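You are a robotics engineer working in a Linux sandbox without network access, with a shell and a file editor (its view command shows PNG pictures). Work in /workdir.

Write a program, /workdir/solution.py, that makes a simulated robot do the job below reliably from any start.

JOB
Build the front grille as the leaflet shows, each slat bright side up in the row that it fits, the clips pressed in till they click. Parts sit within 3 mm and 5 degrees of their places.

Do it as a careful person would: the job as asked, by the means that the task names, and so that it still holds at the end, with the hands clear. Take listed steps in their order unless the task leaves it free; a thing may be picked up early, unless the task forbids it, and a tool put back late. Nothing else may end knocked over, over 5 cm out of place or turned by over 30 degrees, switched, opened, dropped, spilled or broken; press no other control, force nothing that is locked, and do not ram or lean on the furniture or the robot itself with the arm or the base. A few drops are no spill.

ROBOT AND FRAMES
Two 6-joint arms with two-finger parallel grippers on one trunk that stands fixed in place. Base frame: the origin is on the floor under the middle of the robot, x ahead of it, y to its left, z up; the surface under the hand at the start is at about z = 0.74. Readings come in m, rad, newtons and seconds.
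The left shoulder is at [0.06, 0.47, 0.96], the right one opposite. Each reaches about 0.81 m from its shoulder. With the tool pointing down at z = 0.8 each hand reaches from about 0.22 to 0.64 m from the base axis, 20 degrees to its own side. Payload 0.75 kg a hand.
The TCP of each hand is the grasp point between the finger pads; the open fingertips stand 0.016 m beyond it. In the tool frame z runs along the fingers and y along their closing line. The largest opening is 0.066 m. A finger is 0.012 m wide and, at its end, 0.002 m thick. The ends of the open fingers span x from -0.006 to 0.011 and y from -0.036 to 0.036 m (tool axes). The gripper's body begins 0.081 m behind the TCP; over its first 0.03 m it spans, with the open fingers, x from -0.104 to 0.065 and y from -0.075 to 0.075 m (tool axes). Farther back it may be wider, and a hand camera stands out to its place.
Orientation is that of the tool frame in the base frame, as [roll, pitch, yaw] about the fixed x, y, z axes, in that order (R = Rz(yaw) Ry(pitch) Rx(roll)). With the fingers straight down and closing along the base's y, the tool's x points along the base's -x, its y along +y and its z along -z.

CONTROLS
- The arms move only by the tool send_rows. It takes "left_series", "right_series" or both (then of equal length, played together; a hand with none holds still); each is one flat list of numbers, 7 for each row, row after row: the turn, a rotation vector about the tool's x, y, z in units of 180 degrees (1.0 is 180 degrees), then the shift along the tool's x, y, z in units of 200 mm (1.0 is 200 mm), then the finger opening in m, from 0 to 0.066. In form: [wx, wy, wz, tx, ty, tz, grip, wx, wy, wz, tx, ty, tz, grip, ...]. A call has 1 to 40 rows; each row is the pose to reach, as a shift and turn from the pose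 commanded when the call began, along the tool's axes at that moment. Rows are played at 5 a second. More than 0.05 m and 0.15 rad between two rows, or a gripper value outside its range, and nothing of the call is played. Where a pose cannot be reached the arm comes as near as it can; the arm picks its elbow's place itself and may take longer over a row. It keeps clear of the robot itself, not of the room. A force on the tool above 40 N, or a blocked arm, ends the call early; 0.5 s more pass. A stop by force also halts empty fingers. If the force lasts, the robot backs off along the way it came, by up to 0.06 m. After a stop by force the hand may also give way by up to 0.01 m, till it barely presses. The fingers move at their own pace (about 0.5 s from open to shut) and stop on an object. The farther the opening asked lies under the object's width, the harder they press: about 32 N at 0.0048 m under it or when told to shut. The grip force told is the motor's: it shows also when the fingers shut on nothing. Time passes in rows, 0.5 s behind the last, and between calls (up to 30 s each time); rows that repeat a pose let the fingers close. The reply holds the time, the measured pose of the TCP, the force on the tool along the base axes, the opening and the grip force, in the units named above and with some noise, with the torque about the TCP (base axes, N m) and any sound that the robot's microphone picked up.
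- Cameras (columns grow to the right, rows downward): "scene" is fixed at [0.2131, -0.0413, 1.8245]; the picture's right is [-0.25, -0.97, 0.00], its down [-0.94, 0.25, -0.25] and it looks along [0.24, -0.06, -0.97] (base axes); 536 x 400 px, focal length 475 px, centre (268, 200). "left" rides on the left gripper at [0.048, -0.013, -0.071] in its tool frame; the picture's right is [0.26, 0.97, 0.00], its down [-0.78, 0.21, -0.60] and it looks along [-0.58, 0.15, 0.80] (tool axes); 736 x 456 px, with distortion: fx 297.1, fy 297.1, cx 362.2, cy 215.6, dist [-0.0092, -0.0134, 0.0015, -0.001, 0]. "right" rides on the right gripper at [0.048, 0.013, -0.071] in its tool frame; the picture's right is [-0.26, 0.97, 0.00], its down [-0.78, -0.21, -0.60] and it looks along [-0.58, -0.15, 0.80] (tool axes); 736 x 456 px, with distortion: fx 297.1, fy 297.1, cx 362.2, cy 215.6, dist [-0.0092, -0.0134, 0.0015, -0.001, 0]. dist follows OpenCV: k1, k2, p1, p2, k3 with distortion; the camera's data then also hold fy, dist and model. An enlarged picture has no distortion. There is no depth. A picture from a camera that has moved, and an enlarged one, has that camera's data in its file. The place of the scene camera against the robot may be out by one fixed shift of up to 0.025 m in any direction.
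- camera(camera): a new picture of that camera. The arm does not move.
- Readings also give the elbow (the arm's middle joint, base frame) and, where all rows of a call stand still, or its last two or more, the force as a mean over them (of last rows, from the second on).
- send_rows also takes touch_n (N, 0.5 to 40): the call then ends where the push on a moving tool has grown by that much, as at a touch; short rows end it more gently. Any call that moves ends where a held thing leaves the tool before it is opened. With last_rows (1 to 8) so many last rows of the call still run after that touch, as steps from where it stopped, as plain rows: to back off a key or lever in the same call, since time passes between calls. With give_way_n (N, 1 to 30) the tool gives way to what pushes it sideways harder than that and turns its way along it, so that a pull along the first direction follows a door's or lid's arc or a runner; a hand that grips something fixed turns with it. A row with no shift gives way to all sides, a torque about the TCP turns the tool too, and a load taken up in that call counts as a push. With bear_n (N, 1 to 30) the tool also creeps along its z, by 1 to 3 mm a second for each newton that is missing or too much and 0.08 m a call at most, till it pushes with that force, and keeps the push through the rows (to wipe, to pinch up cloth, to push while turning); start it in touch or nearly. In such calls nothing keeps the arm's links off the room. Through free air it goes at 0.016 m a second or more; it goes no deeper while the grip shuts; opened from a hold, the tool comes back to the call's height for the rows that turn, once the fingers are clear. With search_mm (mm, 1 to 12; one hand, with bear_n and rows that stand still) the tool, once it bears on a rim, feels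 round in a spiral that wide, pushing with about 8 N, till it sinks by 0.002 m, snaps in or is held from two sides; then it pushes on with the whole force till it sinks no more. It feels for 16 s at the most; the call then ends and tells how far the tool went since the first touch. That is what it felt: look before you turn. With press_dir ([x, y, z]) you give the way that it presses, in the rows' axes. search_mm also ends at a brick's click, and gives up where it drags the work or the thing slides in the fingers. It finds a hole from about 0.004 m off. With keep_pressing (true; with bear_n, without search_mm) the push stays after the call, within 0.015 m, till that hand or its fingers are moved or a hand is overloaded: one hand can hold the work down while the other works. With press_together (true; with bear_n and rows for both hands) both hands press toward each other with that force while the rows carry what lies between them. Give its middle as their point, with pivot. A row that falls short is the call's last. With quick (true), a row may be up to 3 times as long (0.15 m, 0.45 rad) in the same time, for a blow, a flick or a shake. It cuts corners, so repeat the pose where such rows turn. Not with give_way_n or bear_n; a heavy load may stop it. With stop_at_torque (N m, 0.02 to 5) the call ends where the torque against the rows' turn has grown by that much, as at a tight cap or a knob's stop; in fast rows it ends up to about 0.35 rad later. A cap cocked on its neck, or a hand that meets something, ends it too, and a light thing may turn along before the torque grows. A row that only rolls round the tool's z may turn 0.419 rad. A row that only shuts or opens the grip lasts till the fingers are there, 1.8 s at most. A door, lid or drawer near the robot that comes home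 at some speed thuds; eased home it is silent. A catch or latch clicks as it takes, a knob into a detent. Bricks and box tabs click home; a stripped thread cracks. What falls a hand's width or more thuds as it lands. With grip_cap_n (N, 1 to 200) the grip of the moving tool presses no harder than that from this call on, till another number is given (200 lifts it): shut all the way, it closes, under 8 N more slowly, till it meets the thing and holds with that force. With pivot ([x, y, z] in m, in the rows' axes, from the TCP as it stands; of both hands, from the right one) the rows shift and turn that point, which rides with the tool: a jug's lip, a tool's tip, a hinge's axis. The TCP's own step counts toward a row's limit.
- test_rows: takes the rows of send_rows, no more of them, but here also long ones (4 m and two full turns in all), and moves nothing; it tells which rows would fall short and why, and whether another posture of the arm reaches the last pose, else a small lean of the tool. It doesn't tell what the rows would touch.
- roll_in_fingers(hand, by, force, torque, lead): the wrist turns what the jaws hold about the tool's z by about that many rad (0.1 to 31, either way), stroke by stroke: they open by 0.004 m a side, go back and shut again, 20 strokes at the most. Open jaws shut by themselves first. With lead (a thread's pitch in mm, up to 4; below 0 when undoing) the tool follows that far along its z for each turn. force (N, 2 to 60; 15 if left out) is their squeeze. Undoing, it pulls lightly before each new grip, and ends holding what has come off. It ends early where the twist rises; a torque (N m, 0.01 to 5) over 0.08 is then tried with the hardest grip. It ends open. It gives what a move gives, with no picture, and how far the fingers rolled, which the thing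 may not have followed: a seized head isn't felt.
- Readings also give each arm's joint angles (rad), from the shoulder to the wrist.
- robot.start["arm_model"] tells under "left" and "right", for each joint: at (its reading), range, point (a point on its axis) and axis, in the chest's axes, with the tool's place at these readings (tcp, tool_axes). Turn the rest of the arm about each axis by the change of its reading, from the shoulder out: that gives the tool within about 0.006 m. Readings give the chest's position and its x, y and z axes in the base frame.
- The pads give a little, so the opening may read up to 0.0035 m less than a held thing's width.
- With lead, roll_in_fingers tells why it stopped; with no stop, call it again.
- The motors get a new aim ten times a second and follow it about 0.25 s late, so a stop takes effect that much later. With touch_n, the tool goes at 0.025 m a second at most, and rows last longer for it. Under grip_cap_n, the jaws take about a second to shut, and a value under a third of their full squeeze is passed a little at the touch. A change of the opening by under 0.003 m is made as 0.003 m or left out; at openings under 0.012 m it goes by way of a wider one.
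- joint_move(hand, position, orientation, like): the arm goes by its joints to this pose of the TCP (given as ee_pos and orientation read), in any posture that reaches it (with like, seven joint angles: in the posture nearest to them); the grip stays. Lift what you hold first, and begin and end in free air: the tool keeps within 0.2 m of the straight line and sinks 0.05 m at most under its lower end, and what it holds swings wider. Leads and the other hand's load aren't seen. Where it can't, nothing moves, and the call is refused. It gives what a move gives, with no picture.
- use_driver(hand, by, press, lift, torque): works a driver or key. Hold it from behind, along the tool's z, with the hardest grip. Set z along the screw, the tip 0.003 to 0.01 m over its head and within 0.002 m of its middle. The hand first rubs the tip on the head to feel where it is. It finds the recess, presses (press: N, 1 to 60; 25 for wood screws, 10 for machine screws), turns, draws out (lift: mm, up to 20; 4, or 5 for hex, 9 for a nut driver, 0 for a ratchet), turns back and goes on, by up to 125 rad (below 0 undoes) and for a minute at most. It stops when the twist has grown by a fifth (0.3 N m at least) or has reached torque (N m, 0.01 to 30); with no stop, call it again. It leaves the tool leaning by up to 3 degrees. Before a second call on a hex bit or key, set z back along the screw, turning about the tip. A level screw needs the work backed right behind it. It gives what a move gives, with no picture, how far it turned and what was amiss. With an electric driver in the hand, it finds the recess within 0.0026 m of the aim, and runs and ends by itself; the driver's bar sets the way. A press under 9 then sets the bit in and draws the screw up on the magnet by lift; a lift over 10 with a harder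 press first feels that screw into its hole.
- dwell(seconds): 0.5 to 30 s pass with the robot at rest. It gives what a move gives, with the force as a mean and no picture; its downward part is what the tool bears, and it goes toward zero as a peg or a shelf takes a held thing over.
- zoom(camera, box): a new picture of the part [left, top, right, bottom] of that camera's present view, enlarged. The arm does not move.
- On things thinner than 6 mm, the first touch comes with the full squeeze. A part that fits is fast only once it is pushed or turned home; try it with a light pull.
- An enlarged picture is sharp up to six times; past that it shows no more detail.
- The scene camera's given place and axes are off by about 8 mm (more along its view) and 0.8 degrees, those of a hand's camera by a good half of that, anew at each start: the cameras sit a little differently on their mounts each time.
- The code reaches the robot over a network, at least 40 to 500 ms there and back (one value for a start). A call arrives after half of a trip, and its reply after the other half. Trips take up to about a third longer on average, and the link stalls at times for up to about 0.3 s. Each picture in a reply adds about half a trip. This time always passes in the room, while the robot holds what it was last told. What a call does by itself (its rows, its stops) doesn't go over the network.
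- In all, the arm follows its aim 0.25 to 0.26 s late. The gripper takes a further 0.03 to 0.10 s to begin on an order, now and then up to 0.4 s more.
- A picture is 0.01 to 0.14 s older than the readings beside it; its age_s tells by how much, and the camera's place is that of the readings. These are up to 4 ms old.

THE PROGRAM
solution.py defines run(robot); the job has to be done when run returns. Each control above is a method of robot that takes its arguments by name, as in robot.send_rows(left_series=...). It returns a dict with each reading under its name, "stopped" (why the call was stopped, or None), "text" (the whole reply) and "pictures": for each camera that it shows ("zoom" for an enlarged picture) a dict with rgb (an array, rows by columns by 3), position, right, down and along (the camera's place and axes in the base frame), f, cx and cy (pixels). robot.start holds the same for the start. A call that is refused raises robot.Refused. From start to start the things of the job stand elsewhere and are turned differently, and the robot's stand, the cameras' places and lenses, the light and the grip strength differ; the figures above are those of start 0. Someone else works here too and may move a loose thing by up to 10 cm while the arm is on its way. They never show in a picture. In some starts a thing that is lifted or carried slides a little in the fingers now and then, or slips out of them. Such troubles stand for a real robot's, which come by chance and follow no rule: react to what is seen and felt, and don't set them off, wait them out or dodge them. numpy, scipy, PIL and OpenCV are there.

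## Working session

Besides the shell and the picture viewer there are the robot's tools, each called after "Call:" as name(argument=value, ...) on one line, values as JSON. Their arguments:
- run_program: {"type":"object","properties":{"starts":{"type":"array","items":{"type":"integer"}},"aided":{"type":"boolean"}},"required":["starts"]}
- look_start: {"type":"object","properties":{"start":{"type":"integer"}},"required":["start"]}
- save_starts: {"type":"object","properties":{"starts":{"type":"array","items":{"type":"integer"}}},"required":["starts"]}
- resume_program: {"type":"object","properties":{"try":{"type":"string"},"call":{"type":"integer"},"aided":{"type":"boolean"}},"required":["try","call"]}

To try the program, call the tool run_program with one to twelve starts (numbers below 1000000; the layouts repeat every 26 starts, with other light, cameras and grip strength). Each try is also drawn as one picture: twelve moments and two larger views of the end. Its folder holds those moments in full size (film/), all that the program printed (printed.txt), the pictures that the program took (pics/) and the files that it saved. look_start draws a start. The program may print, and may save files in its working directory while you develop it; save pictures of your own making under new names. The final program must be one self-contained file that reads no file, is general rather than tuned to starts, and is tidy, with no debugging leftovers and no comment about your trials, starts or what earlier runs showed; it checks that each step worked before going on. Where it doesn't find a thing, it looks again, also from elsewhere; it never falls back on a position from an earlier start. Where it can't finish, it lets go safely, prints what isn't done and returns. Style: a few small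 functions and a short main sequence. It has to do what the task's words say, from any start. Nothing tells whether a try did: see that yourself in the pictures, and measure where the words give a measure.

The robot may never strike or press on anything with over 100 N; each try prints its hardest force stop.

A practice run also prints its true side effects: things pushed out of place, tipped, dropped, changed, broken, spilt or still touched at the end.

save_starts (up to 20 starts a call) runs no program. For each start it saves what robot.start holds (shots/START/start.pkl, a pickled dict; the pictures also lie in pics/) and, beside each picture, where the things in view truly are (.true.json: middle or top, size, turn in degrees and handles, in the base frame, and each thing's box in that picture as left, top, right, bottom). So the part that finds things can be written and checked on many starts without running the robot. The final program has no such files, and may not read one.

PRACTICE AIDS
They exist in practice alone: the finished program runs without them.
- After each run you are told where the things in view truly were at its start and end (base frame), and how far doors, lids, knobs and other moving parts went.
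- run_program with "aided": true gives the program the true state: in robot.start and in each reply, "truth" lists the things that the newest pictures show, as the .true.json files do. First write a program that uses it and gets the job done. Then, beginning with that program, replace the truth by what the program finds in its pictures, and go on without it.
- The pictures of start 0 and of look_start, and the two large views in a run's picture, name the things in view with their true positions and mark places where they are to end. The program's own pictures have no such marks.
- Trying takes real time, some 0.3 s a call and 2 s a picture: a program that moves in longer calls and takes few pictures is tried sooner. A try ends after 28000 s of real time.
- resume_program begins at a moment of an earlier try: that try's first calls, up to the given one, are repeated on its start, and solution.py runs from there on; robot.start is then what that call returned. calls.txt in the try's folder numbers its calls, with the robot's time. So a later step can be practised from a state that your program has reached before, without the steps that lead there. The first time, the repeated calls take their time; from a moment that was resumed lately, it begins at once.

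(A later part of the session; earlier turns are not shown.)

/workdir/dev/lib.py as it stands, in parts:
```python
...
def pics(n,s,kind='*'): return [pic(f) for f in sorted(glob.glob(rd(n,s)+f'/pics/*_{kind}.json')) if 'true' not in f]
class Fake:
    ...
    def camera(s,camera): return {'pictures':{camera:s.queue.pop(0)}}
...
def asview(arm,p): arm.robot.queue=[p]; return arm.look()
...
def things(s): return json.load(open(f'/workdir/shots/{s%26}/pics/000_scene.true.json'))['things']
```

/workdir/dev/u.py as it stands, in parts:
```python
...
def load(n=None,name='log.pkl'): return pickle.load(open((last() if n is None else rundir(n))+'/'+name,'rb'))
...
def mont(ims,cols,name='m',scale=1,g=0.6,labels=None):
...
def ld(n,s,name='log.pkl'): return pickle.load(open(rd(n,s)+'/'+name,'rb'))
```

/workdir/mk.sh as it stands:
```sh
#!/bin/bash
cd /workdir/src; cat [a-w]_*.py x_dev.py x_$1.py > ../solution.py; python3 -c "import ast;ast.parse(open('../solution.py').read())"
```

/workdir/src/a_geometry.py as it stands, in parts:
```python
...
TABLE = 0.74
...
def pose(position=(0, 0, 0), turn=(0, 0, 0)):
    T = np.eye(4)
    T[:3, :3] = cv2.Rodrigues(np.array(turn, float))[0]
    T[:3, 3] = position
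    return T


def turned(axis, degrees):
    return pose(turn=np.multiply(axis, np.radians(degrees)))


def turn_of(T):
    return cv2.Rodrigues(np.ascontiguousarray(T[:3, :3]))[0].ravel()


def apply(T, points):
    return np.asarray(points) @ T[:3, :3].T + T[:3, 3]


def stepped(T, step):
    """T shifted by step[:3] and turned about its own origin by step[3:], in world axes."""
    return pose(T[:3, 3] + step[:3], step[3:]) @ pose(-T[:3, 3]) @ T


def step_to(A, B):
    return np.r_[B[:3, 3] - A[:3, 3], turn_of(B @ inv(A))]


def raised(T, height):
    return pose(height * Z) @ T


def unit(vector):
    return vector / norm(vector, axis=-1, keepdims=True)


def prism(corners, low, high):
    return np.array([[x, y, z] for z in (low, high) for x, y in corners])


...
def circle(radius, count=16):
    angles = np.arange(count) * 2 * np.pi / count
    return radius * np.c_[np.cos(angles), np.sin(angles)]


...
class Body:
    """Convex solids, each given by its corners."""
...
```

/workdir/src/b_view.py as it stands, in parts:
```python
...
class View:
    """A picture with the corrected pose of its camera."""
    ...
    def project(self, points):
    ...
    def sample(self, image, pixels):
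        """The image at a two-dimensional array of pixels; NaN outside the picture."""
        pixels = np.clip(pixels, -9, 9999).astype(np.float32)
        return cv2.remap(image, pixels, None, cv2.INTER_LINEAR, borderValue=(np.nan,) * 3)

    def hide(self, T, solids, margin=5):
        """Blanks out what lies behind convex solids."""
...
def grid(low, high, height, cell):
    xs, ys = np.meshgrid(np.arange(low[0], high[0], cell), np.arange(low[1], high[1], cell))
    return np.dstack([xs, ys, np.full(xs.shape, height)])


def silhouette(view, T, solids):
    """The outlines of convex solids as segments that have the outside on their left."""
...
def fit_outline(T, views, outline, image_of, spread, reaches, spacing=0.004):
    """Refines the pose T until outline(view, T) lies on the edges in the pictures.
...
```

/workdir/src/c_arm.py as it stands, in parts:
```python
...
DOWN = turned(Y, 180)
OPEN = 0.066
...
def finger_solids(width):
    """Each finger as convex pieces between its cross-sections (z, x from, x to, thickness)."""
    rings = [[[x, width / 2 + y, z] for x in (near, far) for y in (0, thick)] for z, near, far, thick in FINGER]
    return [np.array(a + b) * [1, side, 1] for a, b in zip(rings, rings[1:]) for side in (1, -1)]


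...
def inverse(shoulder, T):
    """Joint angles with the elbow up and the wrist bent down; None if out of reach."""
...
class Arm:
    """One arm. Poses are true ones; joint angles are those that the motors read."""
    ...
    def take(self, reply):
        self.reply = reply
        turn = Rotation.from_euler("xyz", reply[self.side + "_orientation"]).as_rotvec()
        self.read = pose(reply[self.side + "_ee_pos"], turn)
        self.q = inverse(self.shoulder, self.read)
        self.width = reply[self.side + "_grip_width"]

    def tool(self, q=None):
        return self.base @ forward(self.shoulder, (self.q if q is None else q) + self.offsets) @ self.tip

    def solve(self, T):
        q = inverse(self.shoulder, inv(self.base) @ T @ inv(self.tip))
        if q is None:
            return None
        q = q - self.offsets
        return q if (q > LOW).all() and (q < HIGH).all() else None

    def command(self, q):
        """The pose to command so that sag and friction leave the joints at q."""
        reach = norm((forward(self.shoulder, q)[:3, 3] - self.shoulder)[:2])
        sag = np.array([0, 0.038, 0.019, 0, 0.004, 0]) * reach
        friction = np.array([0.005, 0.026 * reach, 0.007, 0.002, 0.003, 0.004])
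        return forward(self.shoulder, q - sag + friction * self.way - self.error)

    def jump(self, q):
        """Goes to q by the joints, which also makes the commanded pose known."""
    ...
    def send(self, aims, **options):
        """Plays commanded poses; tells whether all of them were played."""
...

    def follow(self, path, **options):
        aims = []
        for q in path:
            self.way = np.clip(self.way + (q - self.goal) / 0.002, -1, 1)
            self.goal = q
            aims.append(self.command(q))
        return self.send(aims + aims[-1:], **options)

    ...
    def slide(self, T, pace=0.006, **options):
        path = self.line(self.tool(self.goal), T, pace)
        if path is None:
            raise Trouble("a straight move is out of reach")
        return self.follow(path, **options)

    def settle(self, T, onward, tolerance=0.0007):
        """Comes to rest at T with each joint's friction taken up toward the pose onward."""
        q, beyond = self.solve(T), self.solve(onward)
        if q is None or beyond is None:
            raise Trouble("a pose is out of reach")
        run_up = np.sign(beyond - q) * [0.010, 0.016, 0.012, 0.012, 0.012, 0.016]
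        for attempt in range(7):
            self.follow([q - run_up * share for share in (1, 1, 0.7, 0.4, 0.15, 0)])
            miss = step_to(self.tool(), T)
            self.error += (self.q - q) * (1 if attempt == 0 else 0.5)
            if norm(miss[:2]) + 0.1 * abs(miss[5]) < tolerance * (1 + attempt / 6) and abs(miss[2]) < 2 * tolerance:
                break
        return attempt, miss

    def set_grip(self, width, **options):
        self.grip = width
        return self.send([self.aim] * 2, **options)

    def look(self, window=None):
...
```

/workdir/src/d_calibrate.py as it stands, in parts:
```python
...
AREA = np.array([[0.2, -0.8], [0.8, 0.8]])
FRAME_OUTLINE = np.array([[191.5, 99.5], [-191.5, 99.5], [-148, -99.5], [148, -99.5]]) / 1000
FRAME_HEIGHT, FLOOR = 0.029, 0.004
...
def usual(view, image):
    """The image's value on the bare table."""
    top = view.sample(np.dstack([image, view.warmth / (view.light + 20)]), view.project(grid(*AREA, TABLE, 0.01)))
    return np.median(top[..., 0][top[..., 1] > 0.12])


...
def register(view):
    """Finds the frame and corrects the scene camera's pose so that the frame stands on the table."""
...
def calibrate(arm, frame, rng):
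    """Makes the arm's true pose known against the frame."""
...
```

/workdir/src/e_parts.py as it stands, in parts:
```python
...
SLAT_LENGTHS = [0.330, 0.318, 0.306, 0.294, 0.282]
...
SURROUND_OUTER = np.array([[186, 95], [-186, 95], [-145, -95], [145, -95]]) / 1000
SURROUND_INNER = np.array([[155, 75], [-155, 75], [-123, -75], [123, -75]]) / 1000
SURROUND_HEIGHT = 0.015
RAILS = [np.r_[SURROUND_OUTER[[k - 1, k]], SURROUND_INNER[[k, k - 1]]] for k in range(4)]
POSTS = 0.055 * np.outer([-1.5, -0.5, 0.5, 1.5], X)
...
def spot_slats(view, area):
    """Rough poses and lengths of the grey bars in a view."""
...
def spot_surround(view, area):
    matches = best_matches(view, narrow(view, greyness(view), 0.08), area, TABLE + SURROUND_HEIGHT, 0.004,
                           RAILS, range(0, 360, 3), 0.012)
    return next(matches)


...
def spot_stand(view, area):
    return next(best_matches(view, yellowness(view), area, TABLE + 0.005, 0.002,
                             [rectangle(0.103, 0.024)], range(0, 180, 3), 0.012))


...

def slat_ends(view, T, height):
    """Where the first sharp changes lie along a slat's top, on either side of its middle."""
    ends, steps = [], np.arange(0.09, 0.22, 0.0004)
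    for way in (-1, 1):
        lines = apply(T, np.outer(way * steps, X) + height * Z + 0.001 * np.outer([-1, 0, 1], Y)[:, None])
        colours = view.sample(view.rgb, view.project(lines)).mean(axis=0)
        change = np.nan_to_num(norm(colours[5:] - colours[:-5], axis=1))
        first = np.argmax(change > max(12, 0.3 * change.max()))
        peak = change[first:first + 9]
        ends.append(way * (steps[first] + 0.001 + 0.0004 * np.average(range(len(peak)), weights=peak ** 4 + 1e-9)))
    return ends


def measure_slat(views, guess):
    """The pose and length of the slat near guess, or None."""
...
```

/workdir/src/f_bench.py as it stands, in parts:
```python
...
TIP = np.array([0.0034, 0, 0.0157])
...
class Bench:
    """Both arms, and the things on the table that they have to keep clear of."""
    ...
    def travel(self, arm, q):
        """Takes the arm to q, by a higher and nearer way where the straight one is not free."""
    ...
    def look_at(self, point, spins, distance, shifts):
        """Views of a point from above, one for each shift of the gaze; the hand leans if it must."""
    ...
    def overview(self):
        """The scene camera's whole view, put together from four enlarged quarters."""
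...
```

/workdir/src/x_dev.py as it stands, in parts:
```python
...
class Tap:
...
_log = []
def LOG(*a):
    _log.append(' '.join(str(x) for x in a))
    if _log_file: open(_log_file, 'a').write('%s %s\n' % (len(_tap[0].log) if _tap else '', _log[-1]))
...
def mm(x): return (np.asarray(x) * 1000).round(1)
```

```bash
cd /workdir/runs; grep -h -v travel 017_start13/log.txt 017_start19/log.txt 017_start22/log.txt; grep travel 017_start22/log.txt | cut -d' ' -f4- | tr '\n' ';'; cd ../dev; cat > s5.py <<'E'
from lib import *
a=pics(17,13,'left')[-2:]; b=pics(17,22,'left')
mont([p['rgb'] for p in a+b[-4:]],2,'m',g=0.7)
E
python3 s5.py
```

```text
34 left 11 fingers 0.94 2.4 [-0.8 -0.4  0.6 -0.7  1.  -3.4]
40 slat 0.65 0 0.98 [-198.   161.8 -162.7  161.9] 0.7609
33 left 11 fingers 1.00 2.0 [ 0.8  0.2  0.2  0.5 -0.7 -3.8]
39 slat 0.61 0 0.93 [-162.2  181.6 -162.4  163. ] 0.761
34 left 11 fingers 1.00 5.8 [ 0.2 -1.1  1.  -0.6  1.7  2.1]
40 slat 0.74 0 0.92 [-162.5  165.1 -163.   163.9] 0.759
40 length -2.8 [-0.8  1.3 -1.   0.7  8.3 -4.6]
40 grasp 10 180 180
45 settle 2 [-0.2 -0.  -0.7 -0.  -2.6 -2.3] [-0.2 -0.7  4.5 -0.7 -8.4 -1. ]
47 down [-0.3 -0.3  0.3 -1.7 -4.3 -2.2]
48 closed [-0.1 -0.6  0.7 -1.8 -4.3 -2.3] 9.0 26.0
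48 held [ 0.1  0.  -0.7  0.  -4.4  0. ]
51 settle 0 [-0.2 -0.5  1.  -2.5 -1.7  1.2] [ 0.6  2.6  1.1 -0.3 -5.1  0.6] 9.0
53 truth in frame [ 1.  51.6 37. ] 179.0 1 believed [-0.5 54.2 36. ]
54 in 0.012 [-1.   1.1 11.7] [-1.2  3.   3.7] [0.6, -1.4, 2.3]
55 in 0.004 [-1.2  1.6  3.4] [-0.8  3.2  3.5] [-0.8, 0.0, 2.4]
56 in -0.002 [-1.   1.8 -0.7] [-0.7  1.3  5.1] [-1.8, 2.1, 3.0]
57 in -0.008 [-0.6  2.3 -1.7] [ 0.3 -0.7  5.4] [-10.1, 10.7, 10.2]
67 slat 0.8 0 0.97 [-156.5  159.6 -157.   160.7] 0.7582
67 length -1.1 [-1.7 -0.1 -1.8 -0.1 -0.9 -1.7]
67 grasp 0 0 180
74 settle 4 [ 0.3  0.2 -0.3  0.6  0.5  0.7] [-0.6 -0.5  3.6  1.3 -7.7  3.5]
76 down [ 0.4 -0.9  0.1 -2.   0.9 -3.3]
77 closed [ 0.7 -0.6  0.5  0.8 -1.4 -7.3] 9.0 26.0
77 held [ 0.7  0.  -0.6  0.   1.4  0. ]
80 settle 0 [ 0.1 -0.1  0.4 -0.6 -0.6 -2.5] [-0.6  0.1  3.8  1.2 -7.6  1. ] 9.0
82 truth in frame [ 1.4 25.1 38. ] 0.0 0 believed [-0.1 26.9 36.6]
83 in 0.012 [-0.7  1.6 12.7] [ 3.6 -1.1  5.6] [1.0, -1.8, 4.2]
84 in 0.004 [-1.5  1.9  3.4] [3.7 0.9 6.6] [1.1, -1.1, 2.7]
85 in -0.002 [-1.3  2.3 -1.6] [1.9 0.9 7. ] [-4.1, 6.8, 4.1]
86 in -0.008 [-0.5  2.5 -2.2] [ 3.9 -3.   7.2] [-8.4, 11.4, 9.0]
96 slat 0.72 0 0.94 [-152.5  209.6 -152.6  208.8] 0.7594
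96 length 55.7 [-28.2   2.6   0.2   2.1  26.8   0.4]
96 grasp 0 0 0
99 settle 0 [-0.1 -0.2  0.  -0.8  0.2 -3.1] [-0.4  0.2  3.8  2.1 -7.5 -2.5]
101 down [-0.6 -0.4  0.2  0.2 -2.9 -1. ]
102 closed [-0.3 -0.3  0.7  0.1 -3.9 -1. ] 9.0 26.0
102 held [-0.2  0.  -0.7  0.   3.8  0. ]
108 settle 3 [ 0.5  0.7  0.7 -3.5 -5.7  0.5] [ 0.   5.7  3.2 -1.2 -4.5 -2.9] 9.0
110 truth in frame [-25.5  -0.6  37. ] 180.0 2 believed [ 0.5 -0.7 36.3]
111 in 0.012 [ 1.3  0.8 15.5] [ 2.3 -5.6 -1.1] [-0.8, -1.1, 3.7]
112 in 0.004 [1.1 0.7 7.9] [ 2.4 -5.5 -0.2] [1.3, -2.5, 4.0]
113 in -0.002 [1.4 1.3 6.4] [ 4.6 -7.5 -1. ] [-4.4, 4.6, 9.1]
114 in -0.008 [3.4 2.2 6.5] [  7.5 -14.5  -0.9] [-6.8, 8.6, 12.7]
124 slat 0.57 0 0.87 [-146.4  149.5 -146.   150.2] 0.7439
0 0 0.0063;0 0 0.0081;0 0 0.0103;0.04 0.01 0.004;0 0 0.0127;0 0 0.06;0 0 0.0062;0 0 0.004;0 0 0.0146;0 0 0.0122;0 0 0.008;0 0 0.004;0 0 0.0061;0 0 0.0456;
```

View /workdir/tmp/m.png

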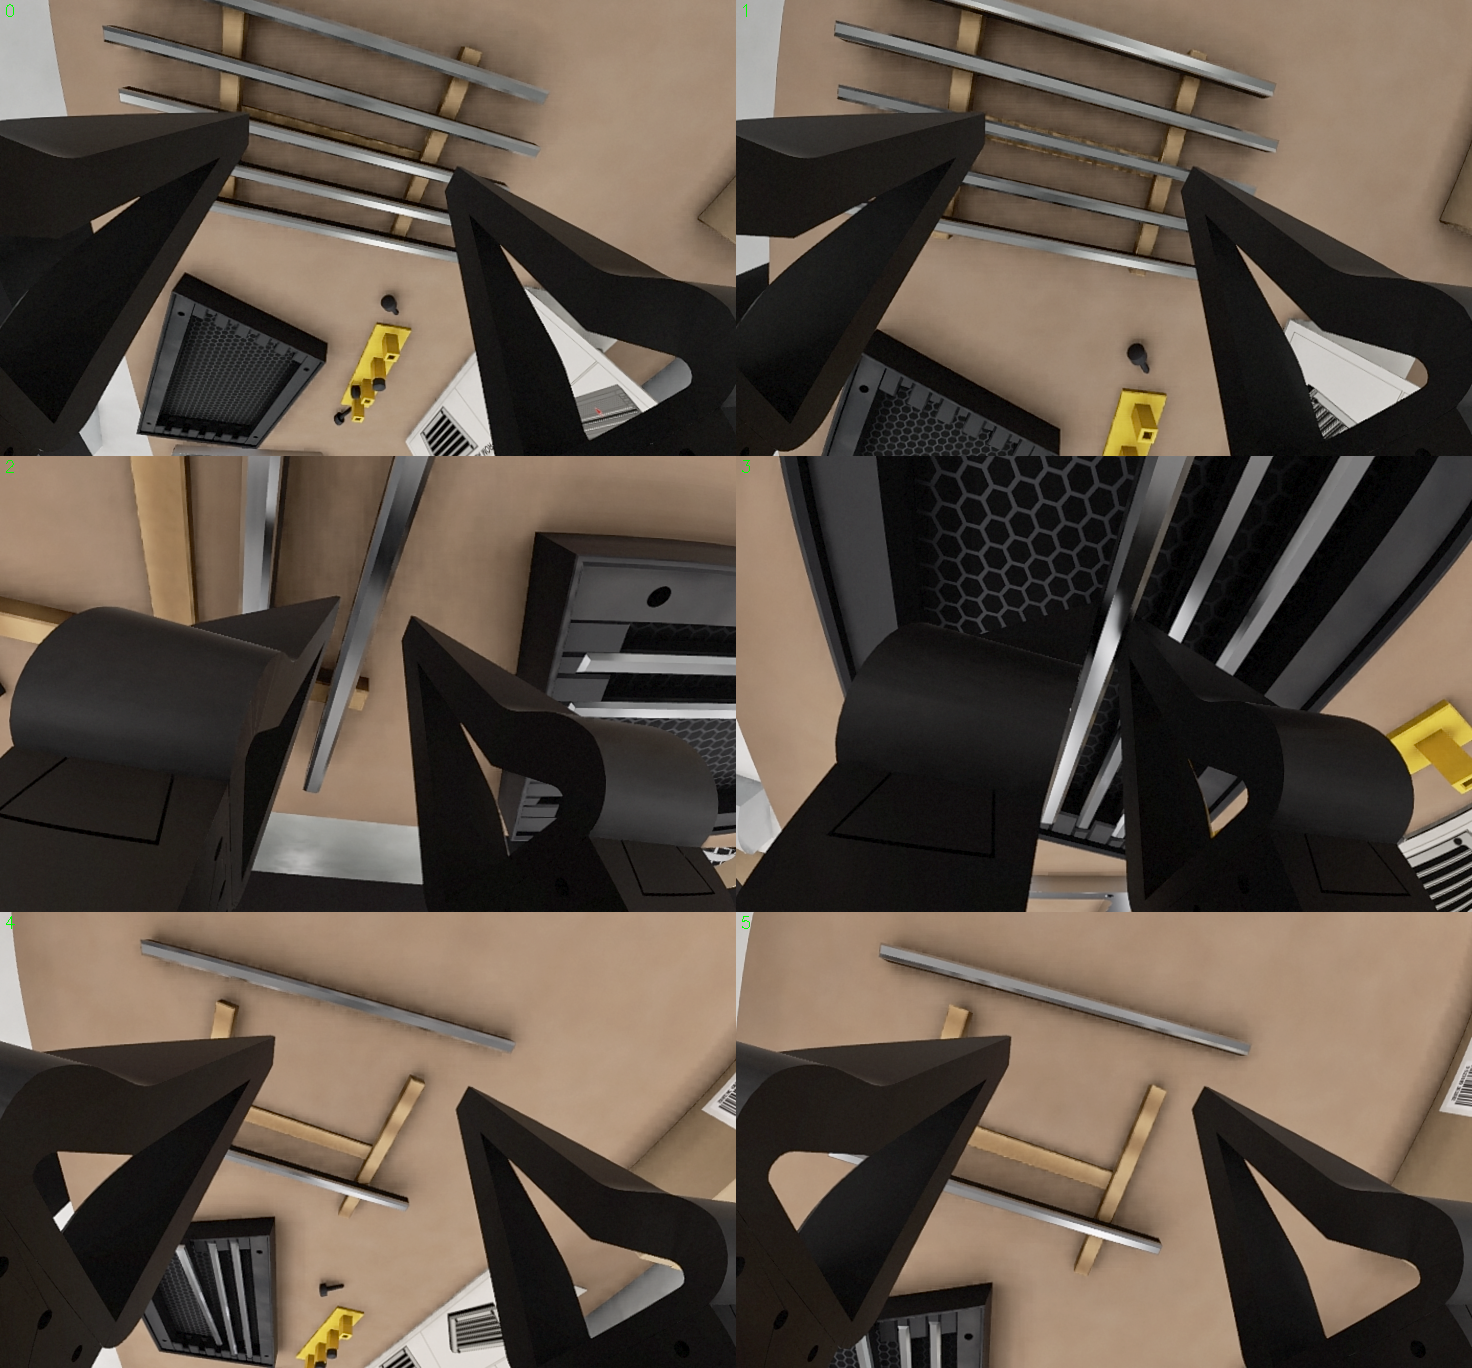

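```bash
cd /workdir/dev; cat > s6.py <<'E'
from lib import *
o=ld(17,22,'out.pkl'); log=o['log']
f=Fake(22); arm=Arm(f,'left'); aim=None
for i,(n,kw,r) in enumerate(log):
    if n=='joint_move' and kw['hand']=='left':
        aim=pose(kw['position'],Rotation.from_euler('xyz',kw['orientation']).as_rotvec())
    elif n=='send_rows' and 'left_series' in kw:
        row=np.array(kw['left_series'][-7:]); aim=aim@pose(row[3:6]*0.2,row[:3]*np.pi)
    else: continue
    q0=arm.q; arm.take(r); qc=inverse(arm.shoulder,aim)
    if 48<i<59 or 77<i<87 or 103<i<115: print(i+1,len(kw['left_series'])//7,'moved',mm(arm.q-q0),'lag',mm(qc-arm.q),'cmd',mm(qc-qc0))
    qc0=qc
a=pics(17,13,'left')[-2:]; b=pics(17,22,'left')
ims=[a[0]['rgb'][15:65,90:170],a[0]['rgb'][120:170,475:555],a[1]['rgb'][10:60,85:165],a[1]['rgb'][120:170,480:560],b[-2]['rgb'][15:65,125:205],b[-2]['rgb'][105:155,455:535]]
ims=[cv2.resize(i,None,fx=4,fy=4,interpolation=cv2.INTER_CUBIC) for i in ims]
w=[np.clip(128+(i[...,0].astype(int)-i[...,2])*2.5,0,255).astype('uint8') for i in ims]
mont(ims[:3]+w[:3]+ims[3:]+w[3:],3,'m',g=1)
E
python3 s6.py
```

```text
50 22 moved [ -631.8   392.3  -736.2   -73.2    18.  -2439. ] lag [ -4.8  -9.8 -17.3  -1.6  -4.1   3.6] cmd [ -640.    414.7  -737.    -76.9     8.8 -2429.6]
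51 7 moved [  1.1  39.9  22.8  -2.4 -64.2   6.9] lag [ 4.4 -9.7 -5.3 -1.7 -0.3  3.4] cmd [ 10.4  40.   34.8  -2.5 -60.4   6.7]
54 4 moved [  1.6  12.7   3.1   0.  -15.9  -1.9] lag [  2.2 -11.7  -1.7  -2.9  -4.8   5.8] cmd [ -0.6  10.7   6.7  -1.2 -20.5   0.5]
55 3 moved [  0.9  14.2   0.6  -0.4 -14.7   2.5] lag [  1.5 -12.8  -0.7  -3.2  -4.8   5. ] cmd [  0.1  13.1   1.7  -0.7 -14.7   1.7]
56 3 moved [ 0.3  6.7  1.3 -1.3 -9.7  0. ] lag [ 1.3 -9.3 -1.5 -2.4 -5.8  6.2] cmd [  0.1  10.2   0.5  -0.5 -10.6   1.3]
57 3 moved [ 0.5  2.8 -1.9 -0.4 -3.   0.7] lag [  0.9  -1.5  -0.3  -2.5 -13.1   6.8] cmd [  0.1  10.5  -0.8  -0.5 -10.3   1.2]
58 3 moved [ 0.5 -3.2  2.8 -1.7 10.1 -0.7] lag [ -0.1 -43.1  -2.8   0.6  -3.4   2.4] cmd [ -0.4 -44.8   0.3   1.4  19.8  -5. ]
59 2 moved [  0.4  -9.3  10.5   1.6 -10.9   1.6] lag [ -0.4 -33.8 -13.3  -0.9   7.5   0.8] cmd [ 0.  0. -0.  0.  0.  0.]
79 40 moved [ -591.7   627.2 -1177.3     1.5   551.8 -5547.3] lag [ -4.9 -10.  -17.7   0.8   1.4  -4.7] cmd [ -600.7   649.1 -1183.2     5.6   555.9 -5553.2]
80 7 moved [  0.   28.4  39.4   0.  -73.3  -0. ] lag [ 5.6 -7.1 -7.9  0.8  2.2 -5. ] cmd [ 10.5  31.2  49.2   0.1 -72.4  -0.3]
83 4 moved [  2.1   7.3  12.1   2.8 -23.   -1.7] lag [  3.6  -2.6 -14.4  -1.8   7.1  -0.8] cmd [  0.1  11.8   5.5   0.1 -18.2   2.4]
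84 3 moved [  0.9  12.5   6.3   1.2 -17.   -0.6] lag [  2.9  -3.2 -17.5  -3.    9.   -0.3] cmd [  0.1  11.9   3.2   0.  -15.1  -0.1]
85 3 moved [ 1.  12.4 -7.6 -1.7 -3.9  0.9] lag [ 2.  -6.1 -8.6 -1.3  2.1 -1.2] cmd [  0.1   9.5   1.3   0.  -10.8  -0. ]
86 3 moved [-0.3 -0.3  2.4 -0.1 -6.6 -0.5] lag [  2.3   4.2 -10.7  -1.1  -1.6  -0.7] cmd [  0.1  10.    0.3   0.  -10.3  -0. ]
87 4 moved [-0.4  4.4 -9.8 -0.1 15.6  2.4] lag [  2.2 -43.6  -3.6  -1.1   2.6  -3. ] cmd [ -0.4 -43.4  -2.7  -0.1  19.8   0.1]
105 7 moved [  1.4  36.9  28.1   1.2 -66.4  -1.1] lag [  4.1  -6.7 -14.   -0.6   3.3   2.7] cmd [ 10.5  35.   42.6   0.1 -69.6   8. ]
106 7 moved [ -2.5   7.8 -11.9   1.2   8.3  -9.3] lag [  5.4 -14.   -8.2  -2.3  -3.9   8.1] cmd [-1.2  0.4 -6.2 -0.5  1.2 -3.8]
107 7 moved [  1.4 -13.7  17.3  -8.4 -20.7   1.9] lag [  4.7  -4.  -22.6   5.2  13.2   8.9] cmd [ 0.6 -3.7  2.9 -0.9 -3.6  2.7]
108 7 moved [ -0.6  17.3 -30.9   4.   28.1   4. ] lag [  5.3 -18.1   2.5   4.5  -8.2   6.6] cmd [-0.1  3.2 -5.8  3.3  6.7  1.7]
111 4 moved [  1.   -1.8  19.7   2.2 -30.1   1.1] lag [ 4.7 -8.8 -2.7  3.6 -3.1  5.3] cmd [  0.4   7.5  14.4   1.3 -25.   -0.2]
112 3 moved [  0.1  10.4   5.2   0.2 -15.6  -1. ] lag [ 4.8 -6.8 -5.3  3.5 -2.5  6.3] cmd [  0.1  12.3   2.6   0.  -15.    0. ]
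113 3 moved [ 0.3  2.1  0.9  1.  -5.7  0.9] lag [ 4.5  0.8 -5.2  2.5 -7.5  5.5] cmd [  0.1   9.7   1.    0.  -10.7   0. ]
114 3 moved [ 0.1  3.2 -6.7 -0.5 -4.1  0.1] lag [  4.6   7.7   1.7   3.  -13.7   5.4] cmd [  0.1  10.1   0.2   0.  -10.3   0. ]
115 4 moved [-0.2  1.2 -2.6 -0.   5.9  0. ] lag [  4.4 -36.9   2.2   3.    0.2   5.3] cmd [ -0.5 -43.4  -2.1  -0.   19.9  -0.1]
```

View /workdir/tmp/m.png

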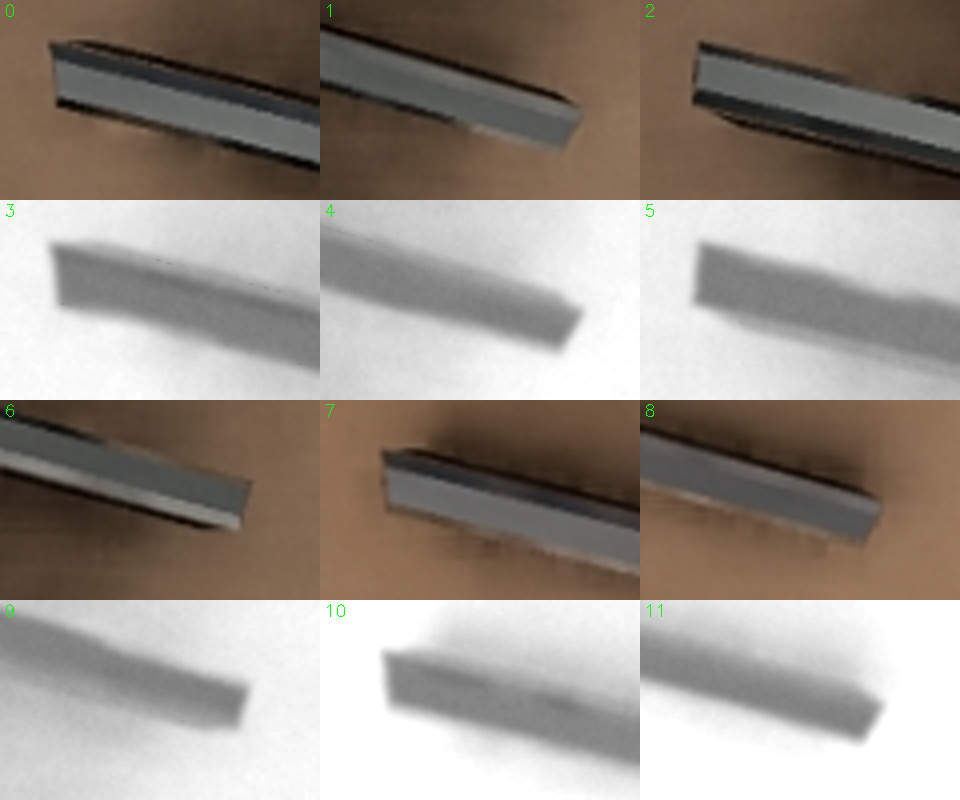

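```bash
cd /workdir/dev; cat >> lib.py <<'E'
def calarm(s,side,c):
    a=Arm(Fake(s),side); a.base,a.offsets,a.mount,a.tip=c['base'],c['offsets'],c['mount'],c['tip']; return a
def runarm(n,s,side,c):
    f=Fake(s); f.start['pictures'][side]=pics(n,s,side)[0]; a=Arm(f,side); a.base,a.offsets,a.mount,a.tip=c['base'],c['offsets'],c['mount'],c['tip']; return a
E
cat > s7.py <<'E'
from lib import *
ims=[]
for s,idx in ((13,[-2,-1]),(19,[-2,-1]),(22,[-2,-1])):
    o=ld(17,s,'out.pkl'); a=calarm(s,'left',o['cal']); P=pics(17,s,'left')
    vs=[asview(a,P[i]) for i in idx]
    for v in vs: v.hide(v.T@inv(a.mount),finger_solids(OPEN))
    c=vs[0].T[:3,3]*.5+vs[1].T[:3,3]*.5
    sl=spot_slats(vs[0],[c[:2]-.25,c[:2]+.25]); print([(mm(T[:2,3]-c[:2]),mm(L)) for T,L in sl])
    G=min(sl,key=lambda x:abs(x[0][1,3]-c[1]))[0]
    if s==22: G=raised(G,-0.012)
    measure_slat(vs,G); print(_log[-1])
    for v in vs:
        im=np.nan_to_num(v.sample(v.rgb,v.project(apply(G,grid([-.18,-.016],[.18,.016],0.008,0.00028)))))
        ims.append(im.astype('uint8'))
mont(ims,1,'m',g=0.7)
E
python3 s7.py
```

```text
[(array([40., 40.]), np.float64(222.0)), (array([0., 0.]), np.float64(338.0)), (array([  27., -122.]), np.float64(218.0))]Traceback (most recent call last):
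  File "/workdir/dev/s7.py", line 11, in <module>
    measure_slat(vs,G); print(_log[-1])
                              ^^^^
NameError: name '_log' is not defined. Did you mean: 'along'?
```

```bash
cd /workdir/dev; sed -i 's/\b_log\b/LOGS/g' ../src/x_dev.py s7.py; python3 s7.py
```

```text
[(array([40., 40.]), np.float64(222.0)), (array([0., 0.]), np.float64(338.0)), (array([  27., -122.]), np.float64(218.0))]
slat 0.65 0 0.98 [-197.6  162.3 -162.3  162.3] 0.7609
[(array([ -2.9, -39.6]), np.float64(326.0)), (array([0.6, 0.9]), np.float64(339.0)), (array([44.5, 37.2]), np.float64(221.0))]
slat 0.61 0 0.93 [-162.6  181.1 -162.8  162.5] 0.761
[(array([-0.5,  6.6]), np.float64(287.0))]
slat 0.55 0 0.87 [-146.   149.8 -145.6  150.6] 0.7439
```

View /workdir/tmp/m.png

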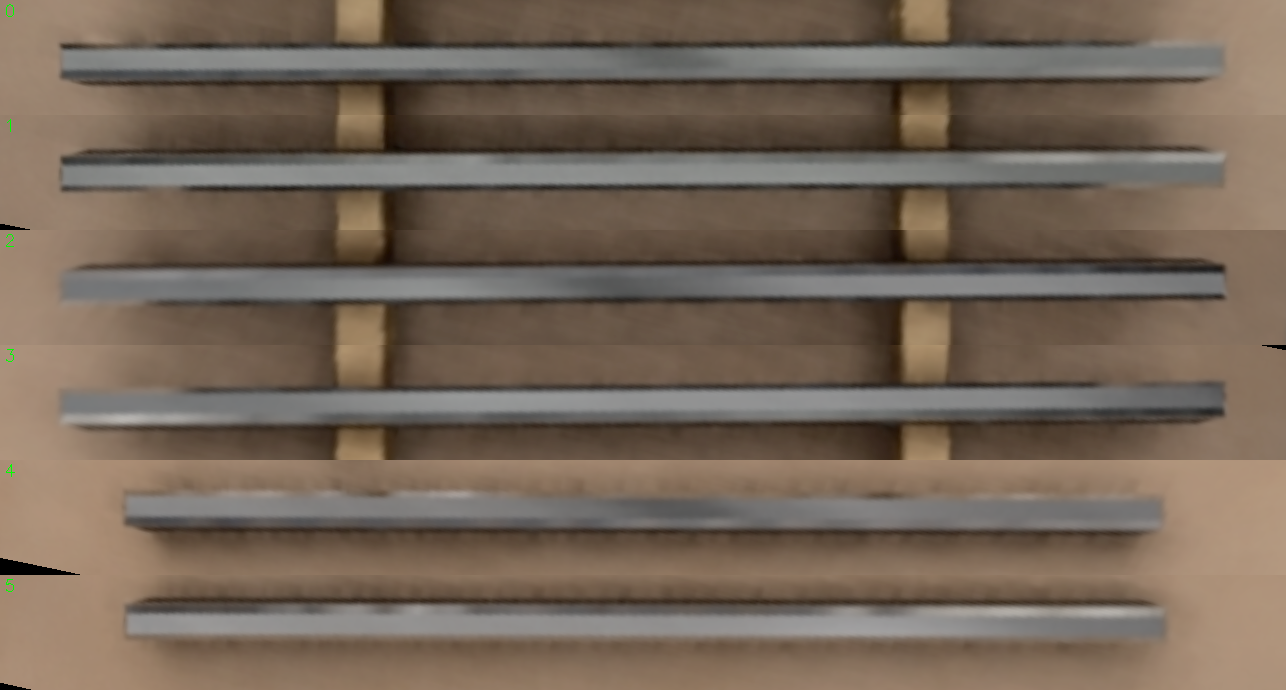

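```bash
cd /workdir; python3 - <<'E'
s=open('src/e_parts.py').read()
s=s[:s.index('def slat_ends')]+'''def slat_end(view, T, width):
    """The end of a bar that runs along T's x axis, and how well it stands out."""
    def mean(x, y, long, wide):
        blurred = cv2.blur(colour, (round(long / cell) | 1, round(wide / cell) | 1))
        return np.roll(blurred, (-round(y / cell), -round(x / cell)), (0, 1))[margin:-margin, margin:-margin]

    cell, margin = 0.0004, 34
    spots = apply(T, grid([0.1, -0.02], [0.2, 0.02], 0, cell))
    colour = view.sample(np.dstack([0.4 * view.light, view.warmth]), view.project(spots))
    colour = np.where(np.isnan(colour), np.nan_to_num(colour).mean(axis=(0, 1)), colour)
    inside = mean(-0.007, 0, 0.01, width - 0.001)
    left, right = (norm(inside - mean(-0.007, side * (width / 2 + 0.0012), 0.01, 0.002), axis=2) for side in (1, -1))
    edge = norm(mean(-0.0008, 0, 0.0012, width - 0.002) - mean(0.0008, 0, 0.0012, width - 0.002), axis=2)
    score = np.cbrt(left * right * edge)
    return spots[margin:-margin, margin:-margin].reshape(-1, 3)[score.argmax()], score.max()


def triangulate(views, points):
    """The point nearest to the rays from each view through its point."""
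    rays = [unit(point - view.T[:3, 3]) for view, point in zip(views, points)]
    across = [np.eye(3) - np.outer(ray, ray) for ray in rays]
    return np.linalg.solve(sum(across), sum(A @ point for A, point in zip(across, points)))


def axes_along(position, way):
    """The pose whose x axis points that way and whose y axis is level."""
    T, level = pose(position), unit(np.cross(Z, way))
    T[:3, :3] = np.c_[unit(way), level, np.cross(unit(way), level)]
    return T


def measure_slat(views, T):
    """The pose and the nominal length of the slat near T; None if the views show none."""
    def shine(across):
        line = apply(T, np.outer(np.linspace(-0.1, 0.1, 20), X) + across * Y)
        return np.median([v.sample(v.light, v.project(line)[None]) / usual(v, v.light) for v in views])

    for _ in range(2):
        found = {width: [[slat_end(view, T @ turned(Z, way), width) for view in views] for way in (180, 0)]
                 for width in (0.01, 0.016)}
        scores = {width: np.array([[score for _, score in end] for end in ends]) for width, ends in found.items()}
        width = max(scores, key=lambda width: scores[width].sum())
        start, end = (triangulate(views, [point for point, _ in end]) for end in found[width])
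        T, seen = axes_along((start + end) / 2, end - start), norm(end - start) + 0.004
    length = min(SLAT_LENGTHS, key=lambda length: abs(length - seen))
    eye = np.mean([view.T[:3, 3] for view in views], axis=0)
    roll = 0 if width == 0.01 else 90 * np.sign(shine(-0.006) - shine(0.006))
    LOG('slat', mm(seen), roll, round(shine(0), 2), scores[0.01].round().ravel(), scores[0.016].round().ravel(), mm(T[2, 3] - TABLE), mm(T[2, 0]))
    if abs(seen - length) > 0.004 or scores[width].min() < 5:
        return None
    T[:3, 3] = eye + (T[:3, 3] - eye) * length / seen
    return T @ pose(-(0.026 - width) / 2 * Z) @ turned(X, roll), length


def surround_edges(view, T):
    outer, inner = (np.insert(corners, 2, SURROUND_HEIGHT, axis=1) for corners in (SURROUND_OUTER[::-1], SURROUND_INNER))
    return np.r_[outer, inner], np.r_[np.roll(outer, -1, axis=0), np.roll(inner, -1, axis=0)]


CLIP_SOLIDS = [prism(circle(0.009), 0, 0.01), np.r_[prism(circle(0.003, 8), -0.023, 0), [[0, 0, -0.028]]]]


def blackness(view):
    return np.clip(2.5 - 4 * view.rgb[..., 0] / usual(view, view.rgb[..., 0]), 0, 1)


def clip_edges(view, T):
    return silhouette(view, T, [CLIP_SOLIDS[0], CLIP_SOLIDS[1] * [1, 1, 0.8] - 0.0056 * Z])


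def measure_clip(views, near):
    """The pose of the clip near a point and the share of its outline that the views bear out."""
    def black(points, radius):
        shades = [view.sample(cv2.blur(np.nan_to_num(blackness(view), nan=0.5), (size, size)), view.project(points))
                  for view in views for size in [1 + int(2 * radius * view.f / norm(view.T[:3, 3] - near))]]
        return np.nan_to_num(shades).min(axis=0) + np.nan_to_num(shades).mean(axis=0)

    spots = np.vstack([grid(near[:2] - 0.035, near[:2] + 0.035, TABLE + z, 0.0015) for z in np.arange(0.008, 0.044, 0.002)])
    head = spots.reshape(-1, 3)[black(spots, 0.007).argmax()]
    if head[2] > TABLE + 0.028:
        guess = pose(head - 0.005 * Z)
    else:
        guesses = [pose(head) @ turned(Z, yaw) @ turned(Y, 80) @ pose(-0.005 * Z) for yaw in range(0, 360, 5)]
        shanks = np.array([apply(T, np.outer(np.linspace(-0.024, -0.004, 9), Z)) for T in guesses])
        guess = guesses[black(shanks, 0.002).mean(axis=1).argmax()]
    tilt = 0.02 if head[2] > TABLE + 0.028 else 0.15
    return fit_outline(guess, views, clip_edges, lambda v: v.rgb[..., 0], [0.003] * 3 + [tilt, tilt, 0], (8, 4, 3, 3), 0.0015)
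'''
open('src/e_parts.py','w').write(s)
s=open('src/c_arm.py').read()
s=s.replace('''    def follow(self, path, **options):''','''    def follow(self, path, rest=None, **options):''')
s=s.replace('''        return self.send(aims + aims[-1:], **options)''','''        if rest is not None:
            aims.append(aims[-1])
            self.way = rest
        return self.send(aims + [self.command(self.goal)], **options)''')
s=s.replace("for share in (1, 1, 0.7, 0.4, 0.15, 0)])","for share in (1, 1, 0.7, 0.4, 0.15, 0)], np.clip((beyond - q) / 0.008, -1, 1))")
open('src/c_arm.py','w').write(s)
E
cat > src/x_sur.py <<'E'
class Part: pass
def tpose(t): return pose(t['centre']) @ turned(Z, t['yaw'])
def run(robot):
    robot = Tap(robot); rng = np.random.default_rng(0); out = {}
    def truth(name):
        robot.camera(camera='scene'); tr = {t['name']: t for t in robot.truth}
        for t in robot.truth:
            if t['name'] == name and 'grille frame' in tr: LOG('  truth in frame', name, mm(apply(inv(tpose(tr['grille frame'])), t['centre']) + 0.015 * Z), t['yaw'] - tr['grille frame']['yaw'], t['tilt'], t['foot_top_z'])
    def pick(arm, A, opening, T, body, h=0.02):
        arm.set_grip(opening); b.travel(arm, arm.solve(raised(A, 0.05)))
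        n, miss = arm.settle(raised(A, h), A); LOG('settle', n, mm(miss))
        arm.slide(A, 0.005); LOG('down', mm(step_to(arm.tool(), A)))
        arm.set_grip(0); LOG('closed', mm(step_to(arm.tool(), A)), mm(arm.width), arm.reply[arm.side + '_finger_force'])
        d = step_to(inv(A) @ T, inv(arm.tool()) @ T); d[[1, 3, 5]] = 0
        arm.load = Part(); arm.load.body = body; arm.held = stepped(inv(A) @ T, d)
        arm.slide(raised(A, 0.05), 0.01); LOG('lifted', mm(step_to(arm.tool(), raised(A, 0.05))), mm(arm.width), arm.reply[arm.side + '_wrist_force'], arm.reply[arm.side + '_ft_torque'])
    try:
        b = Bench(robot)
        for a in b.arms: a.jump(a.parked)
        scene = b.overview(); frame = register(scene); b.scene_pose = scene.T
        b.things['frame'] = Body([prism(FRAME_OUTLINE, 0, FRAME_HEIGHT)]), frame
        arm = b.arms[1]; calibrate(arm, frame, rng)
        out['cal'] = dict(base=arm.base, offsets=arm.offsets, mount=arm.mount, tip=arm.tip, frame=frame)
        G = raised(spot_surround(scene, AREA)[1], -SURROUND_HEIGHT); yaw = turn_of(G)[2]
        views = b.look_at(G[:3, 3], [yaw + np.pi / 2, yaw - np.pi / 2], 0.27, [turned(Y, -8) @ pose(-0.05 * X), turned(Y, 8) @ pose(0.05 * X)])
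        T, share = fit_outline(G, views, surround_edges, lambda v: v.warmth, [0.01, 0.01, 0.003, 0.01, 0.01, 0.05], (14, 6, 3, 3)); LOG('surround', share, mm(step_to(G, T)))
        target = raised(frame, 0.024); opts = []
        for lean, y, s in itertools.product((0, 10, -10, 20, -20, 30, -30), (0.085, -0.085), (0, 180)):
            grasp = pose([0, y, 0.0065 + 0.005 * abs(np.sin(np.radians(lean)))]) @ turned(Z, s) @ turned(Y, lean) @ DOWN @ pose(-TIP)
            if all(arm.solve(raised(P @ grasp, h)) is not None for P in (T, target) for h in (-0.005, 0.06)): opts.append((lean, y, s, grasp))
        LOG('grasp', opts[0][:3]); grasp = opts[0][3]
        pick(arm, T @ grasp, 0.034, T, Body([prism(r, 0, SURROUND_HEIGHT) for r in RAILS])); truth('grille surround')
        B = target @ inv(arm.held); b.travel(arm, arm.solve(raised(B, 0.05)))
        n, miss = arm.settle(raised(B, 0.02), B); LOG('settle', n, mm(miss), mm(arm.error), mm(arm.width)); truth('grille surround'); arm.look()
        for h in (0.01, 0.003, -0.002, -0.007):
            arm.slide(raised(B, h), 0.004); LOG('in', h, mm(step_to(target, arm.tool() @ arm.held)[:3] @ frame[:3, :3]), mm(step_to(B, arm.tool())[3:] @ frame[:3, :3]), arm.reply['right_wrist_force'])
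        arm.slide(raised(B, 0.0), 0.004); arm.load = None; arm.set_grip(0.03); arm.slide(raised(B, 0.05), 0.01); truth('grille surround')
        scene = b.overview(); _, S = spot_stand(scene, AREA); S[2, 3] = TABLE
        clips = []
        for post in apply(S, POSTS):
            try: views = b.look_at(post + 0.02 * Z, np.arange(8) * np.pi / 4, 0.16, [turned(u, 18) for u in np.c_[circle(1, 3), [0] * 3]])
            except Trouble: continue
            C, share = measure_clip(views, post); LOG('clip', round(share, 2), mm(apply(inv(S), C[:3, 3])), mm(C[:3, 2]))
            if C[2, 3] > TABLE + 0.028 and share > 0.4: clips.append(C)
        holes = [[x * s, y, 0.039] for x, y in ((0.1517, 0.085), (0.1143, -0.085)) for s in (1, -1)]
        holes.sort(key=lambda h: apply(frame, h)[1])
        for C, hole in zip(clips[:2], holes):
            C = pose(C[:3, 3]); target = frame @ pose(hole); opts = []
            for lean in (0, 10, -10, 20, -20, 30, -30):
                grasp = pose(0.003 * Z) @ turned(Y, lean) @ DOWN @ pose(-TIP)
                ok = [[P @ turned(Z, s) for s in range(0, 360, 30) if all(arm.solve(raised(P @ turned(Z, s) @ grasp, h)) is not None for h in (-0.01, 0.06))] for P in (C, target)]
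                if ok[0] and ok[1]: break
            else: continue
            C, target = [min(o, key=lambda P: abs(arm.solve(P @ grasp)[5])) for o in ok]; LOG('clip lean', lean)
            pick(arm, C @ grasp, 0.03, C, Body(CLIP_SOLIDS)); arm.look((184, 60, 552, 288))
            B = target @ inv(arm.held); b.travel(arm, arm.solve(raised(B, 0.06)))
            n, miss = arm.settle(raised(B, 0.032), B); LOG('settle', n, mm(miss))
            for h in (0.022, 0.014, 0.008, 0.002, -0.004):
                arm.slide(raised(B, h), 0.004); LOG('in', h, mm(step_to(target, arm.tool() @ arm.held)[:3] @ frame[:3, :3]), arm.reply['right_wrist_force'], arm.reply.get('sound'))
            arm.slide(arm.tool(), 0.004); arm.load = None; arm.set_grip(0.03); arm.slide(raised(B, 0.04), 0.01); truth('push clip')
            arm.set_grip(0); P = target @ pose(0.01 * Z) @ turned(Y, lean) @ DOWN @ pose(-TIP)
            arm.settle(raised(P, 0.018), P)
            for h in (0.005, -0.005, -0.015, -0.025, -0.035, -0.045, -0.055):
                arm.slide(raised(P, h), 0.004); LOG('press', h, mm(step_to(P, arm.tool())[:3]), arm.reply['right_wrist_force'], [k for k in arm.reply if 'sound' in k or 'hear' in k], 'click' in arm.reply['text'])
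                if 'click' in arm.reply['text'] or arm.lost: LOG(arm.reply['text'][-300:]); break
            arm.slide(raised(P, 0.04), 0.01); truth('push clip')
    finally:
        out['log'] = robot.log
        pickle.dump(out, open('out.pkl', 'wb'))
E
./mk.sh sur; cd dev; python3 - <<'E'
from lib import *
o=ld(14,0,'out.pkl')
for t,p,d in o['right']['views']:
    v=View(p,d['T']); v.hide(v.T@inv(o['right']['mount']),finger_solids(OPEN))
    if 'surround' in t['name']:
        G=raised(spot_surround(v,AREA)[1],-0.015); G=o['right']['base']@pose(t['centre'])@turned(Z,t['yaw']); G[2,3]=TABLE
        T,sh=fit_outline(G,[v],surround_edges,lambda v:v.warmth,[0.01,0.01,0.003,0.01,0.01,0.05],(14,6,3,3)); print(sh,mm(step_to(G,T)))
    else:
        T,sh=measure_clip([v],apply(o['right']['base'],t['centre'])); print(sh,T[:3,3])
E
```

```text
0.9714285714285714 [ -4.4  -4.1  -0.1  -5.1   0.2 -10.8]
0.38372093023255816 [ 0.5928 -0.1835  0.773 ]
0.7045454545454546 [ 0.6584 -0.1585  0.7459]
```

Call:
run_program(starts=[5,9], aided=true)

```text
start 5: the program ran to its end; ended at 208 s after 122 calls; force stops 1, the hardest at 40 N; side effects: none; picture: runs/018_start5/film.png
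truly, at the start (base frame, m): grille frame middle [0.425, -0.113, 0.755], turned -94.0 degrees; shortest grille slat middle [0.416, 0.201, 0.76], turned -9.0 degrees; short grille slat middle [0.434, 0.32, 0.76], turned -9.0 degrees; medium grille slat middle [0.41, 0.161, 0.76], turned -9.0 degrees; long grille slat middle [0.422, 0.241, 0.76], turned -9.0 degrees; longest grille slat middle [0.428, 0.28, 0.76], turned -9.0 degrees; grille surround middle [0.499, -0.449, 0.747], turned 180.0 degrees; push clip middle [0.614, -0.02, 0.766], turned -90.0 degrees; push clip middle [0.614, -0.075, 0.766], turned -90.0 degrees; push clip middle [0.615, -0.13, 0.766], turned -90.0 degrees; push clip middle [0.579, -0.262, 0.747], turned 1.0 degrees; slat rest middle [0.422, 0.241, 0.746], turned -9.0 degrees; clip stand middle [0.614, -0.103, 0.757], turned -90.0 degrees
truly, at the end (base frame, m): grille frame middle [0.425, -0.113, 0.755], turned -94.0 degrees; shortest grille slat middle [0.416, 0.201, 0.76], turned -9.0 degrees; short grille slat middle [0.434, 0.32, 0.76], turned -9.0 degrees; medium grille slat middle [0.41, 0.161, 0.76], turned -9.0 degrees; long grille slat middle [0.422, 0.241, 0.76], turned -9.0 degrees; longest grille slat middle [0.428, 0.28, 0.76], turned -9.0 degrees; grille surround middle [0.425, -0.113, 0.772], turned -94.0 degrees; push clip middle [0.614, -0.022, 0.766], turned -90.0 degrees; push clip middle [0.614, -0.077, 0.766], turned -90.0 degrees; push clip middle [0.498, -0.271, 0.771], turned 117.0 degrees; push clip middle [0.579, -0.26, 0.747], turned 46.0 degrees; clip stand middle [0.614, -0.104, 0.757], turned -90.0 degrees; leaflet middle [0.865, -0.142, 0.873], turned -72.0 degrees

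start 9: the program ran to its end; ended at 324 s after 161 calls; force stops 2, the hardest at 41 N; side effects: none; picture: runs/018_start9/film.png
truly, at the start (base frame, m): grille frame middle [0.367, 0.008, 0.755], turned -91.0 degrees; shortest grille slat middle [0.456, 0.327, 0.76], turned 9.0 degrees; short grille slat middle [0.436, 0.465, 0.756], turned -178.0 degrees; medium grille slat middle [0.463, 0.288, 0.76], turned 9.0 degrees; long grille slat middle [0.449, 0.367, 0.76], turned 9.0 degrees; longest grille slat middle [0.443, 0.406, 0.76], turned 9.0 degrees; grille surround middle [0.463, -0.355, 0.747], turned 175.0 degrees; push clip middle [0.541, 0.1, 0.747], turned -32.0 degrees; push clip middle [0.552, -0.015, 0.766], turned -96.0 degrees; push clip middle [0.546, -0.069, 0.766], turned -96.0 degrees; push clip middle [0.541, -0.124, 0.766], turned -96.0 degrees; slat rest middle [0.449, 0.367, 0.746], turned 9.0 degrees; clip stand middle [0.549, -0.042, 0.757], turned -96.0 degrees
truly, at the end (base frame, m): grille frame middle [0.367, 0.008, 0.755], turned -91.0 degrees; shortest grille slat middle [0.456, 0.327, 0.76], turned 9.0 degrees; short grille slat middle [0.436, 0.465, 0.756], turned -178.0 degrees; medium grille slat middle [0.463, 0.288, 0.76], turned 9.0 degrees; long grille slat middle [0.449, 0.367, 0.76], turned 9.0 degrees; longest grille slat middle [0.443, 0.406, 0.76], turned 9.0 degrees; grille surround middle [0.367, 0.008, 0.772], turned -91.0 degrees; push clip middle [0.541, 0.1, 0.747], turned -32.0 degrees; push clip middle [0.553, -0.013, 0.766], turned -94.0 degrees; push clip middle [0.28, -0.105, 0.771], turned 52.0 degrees; push clip middle [0.45, -0.145, 0.771], turned 143.0 degrees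; clip stand middle [0.55, -0.041, 0.757], turned -95.0 degrees
```

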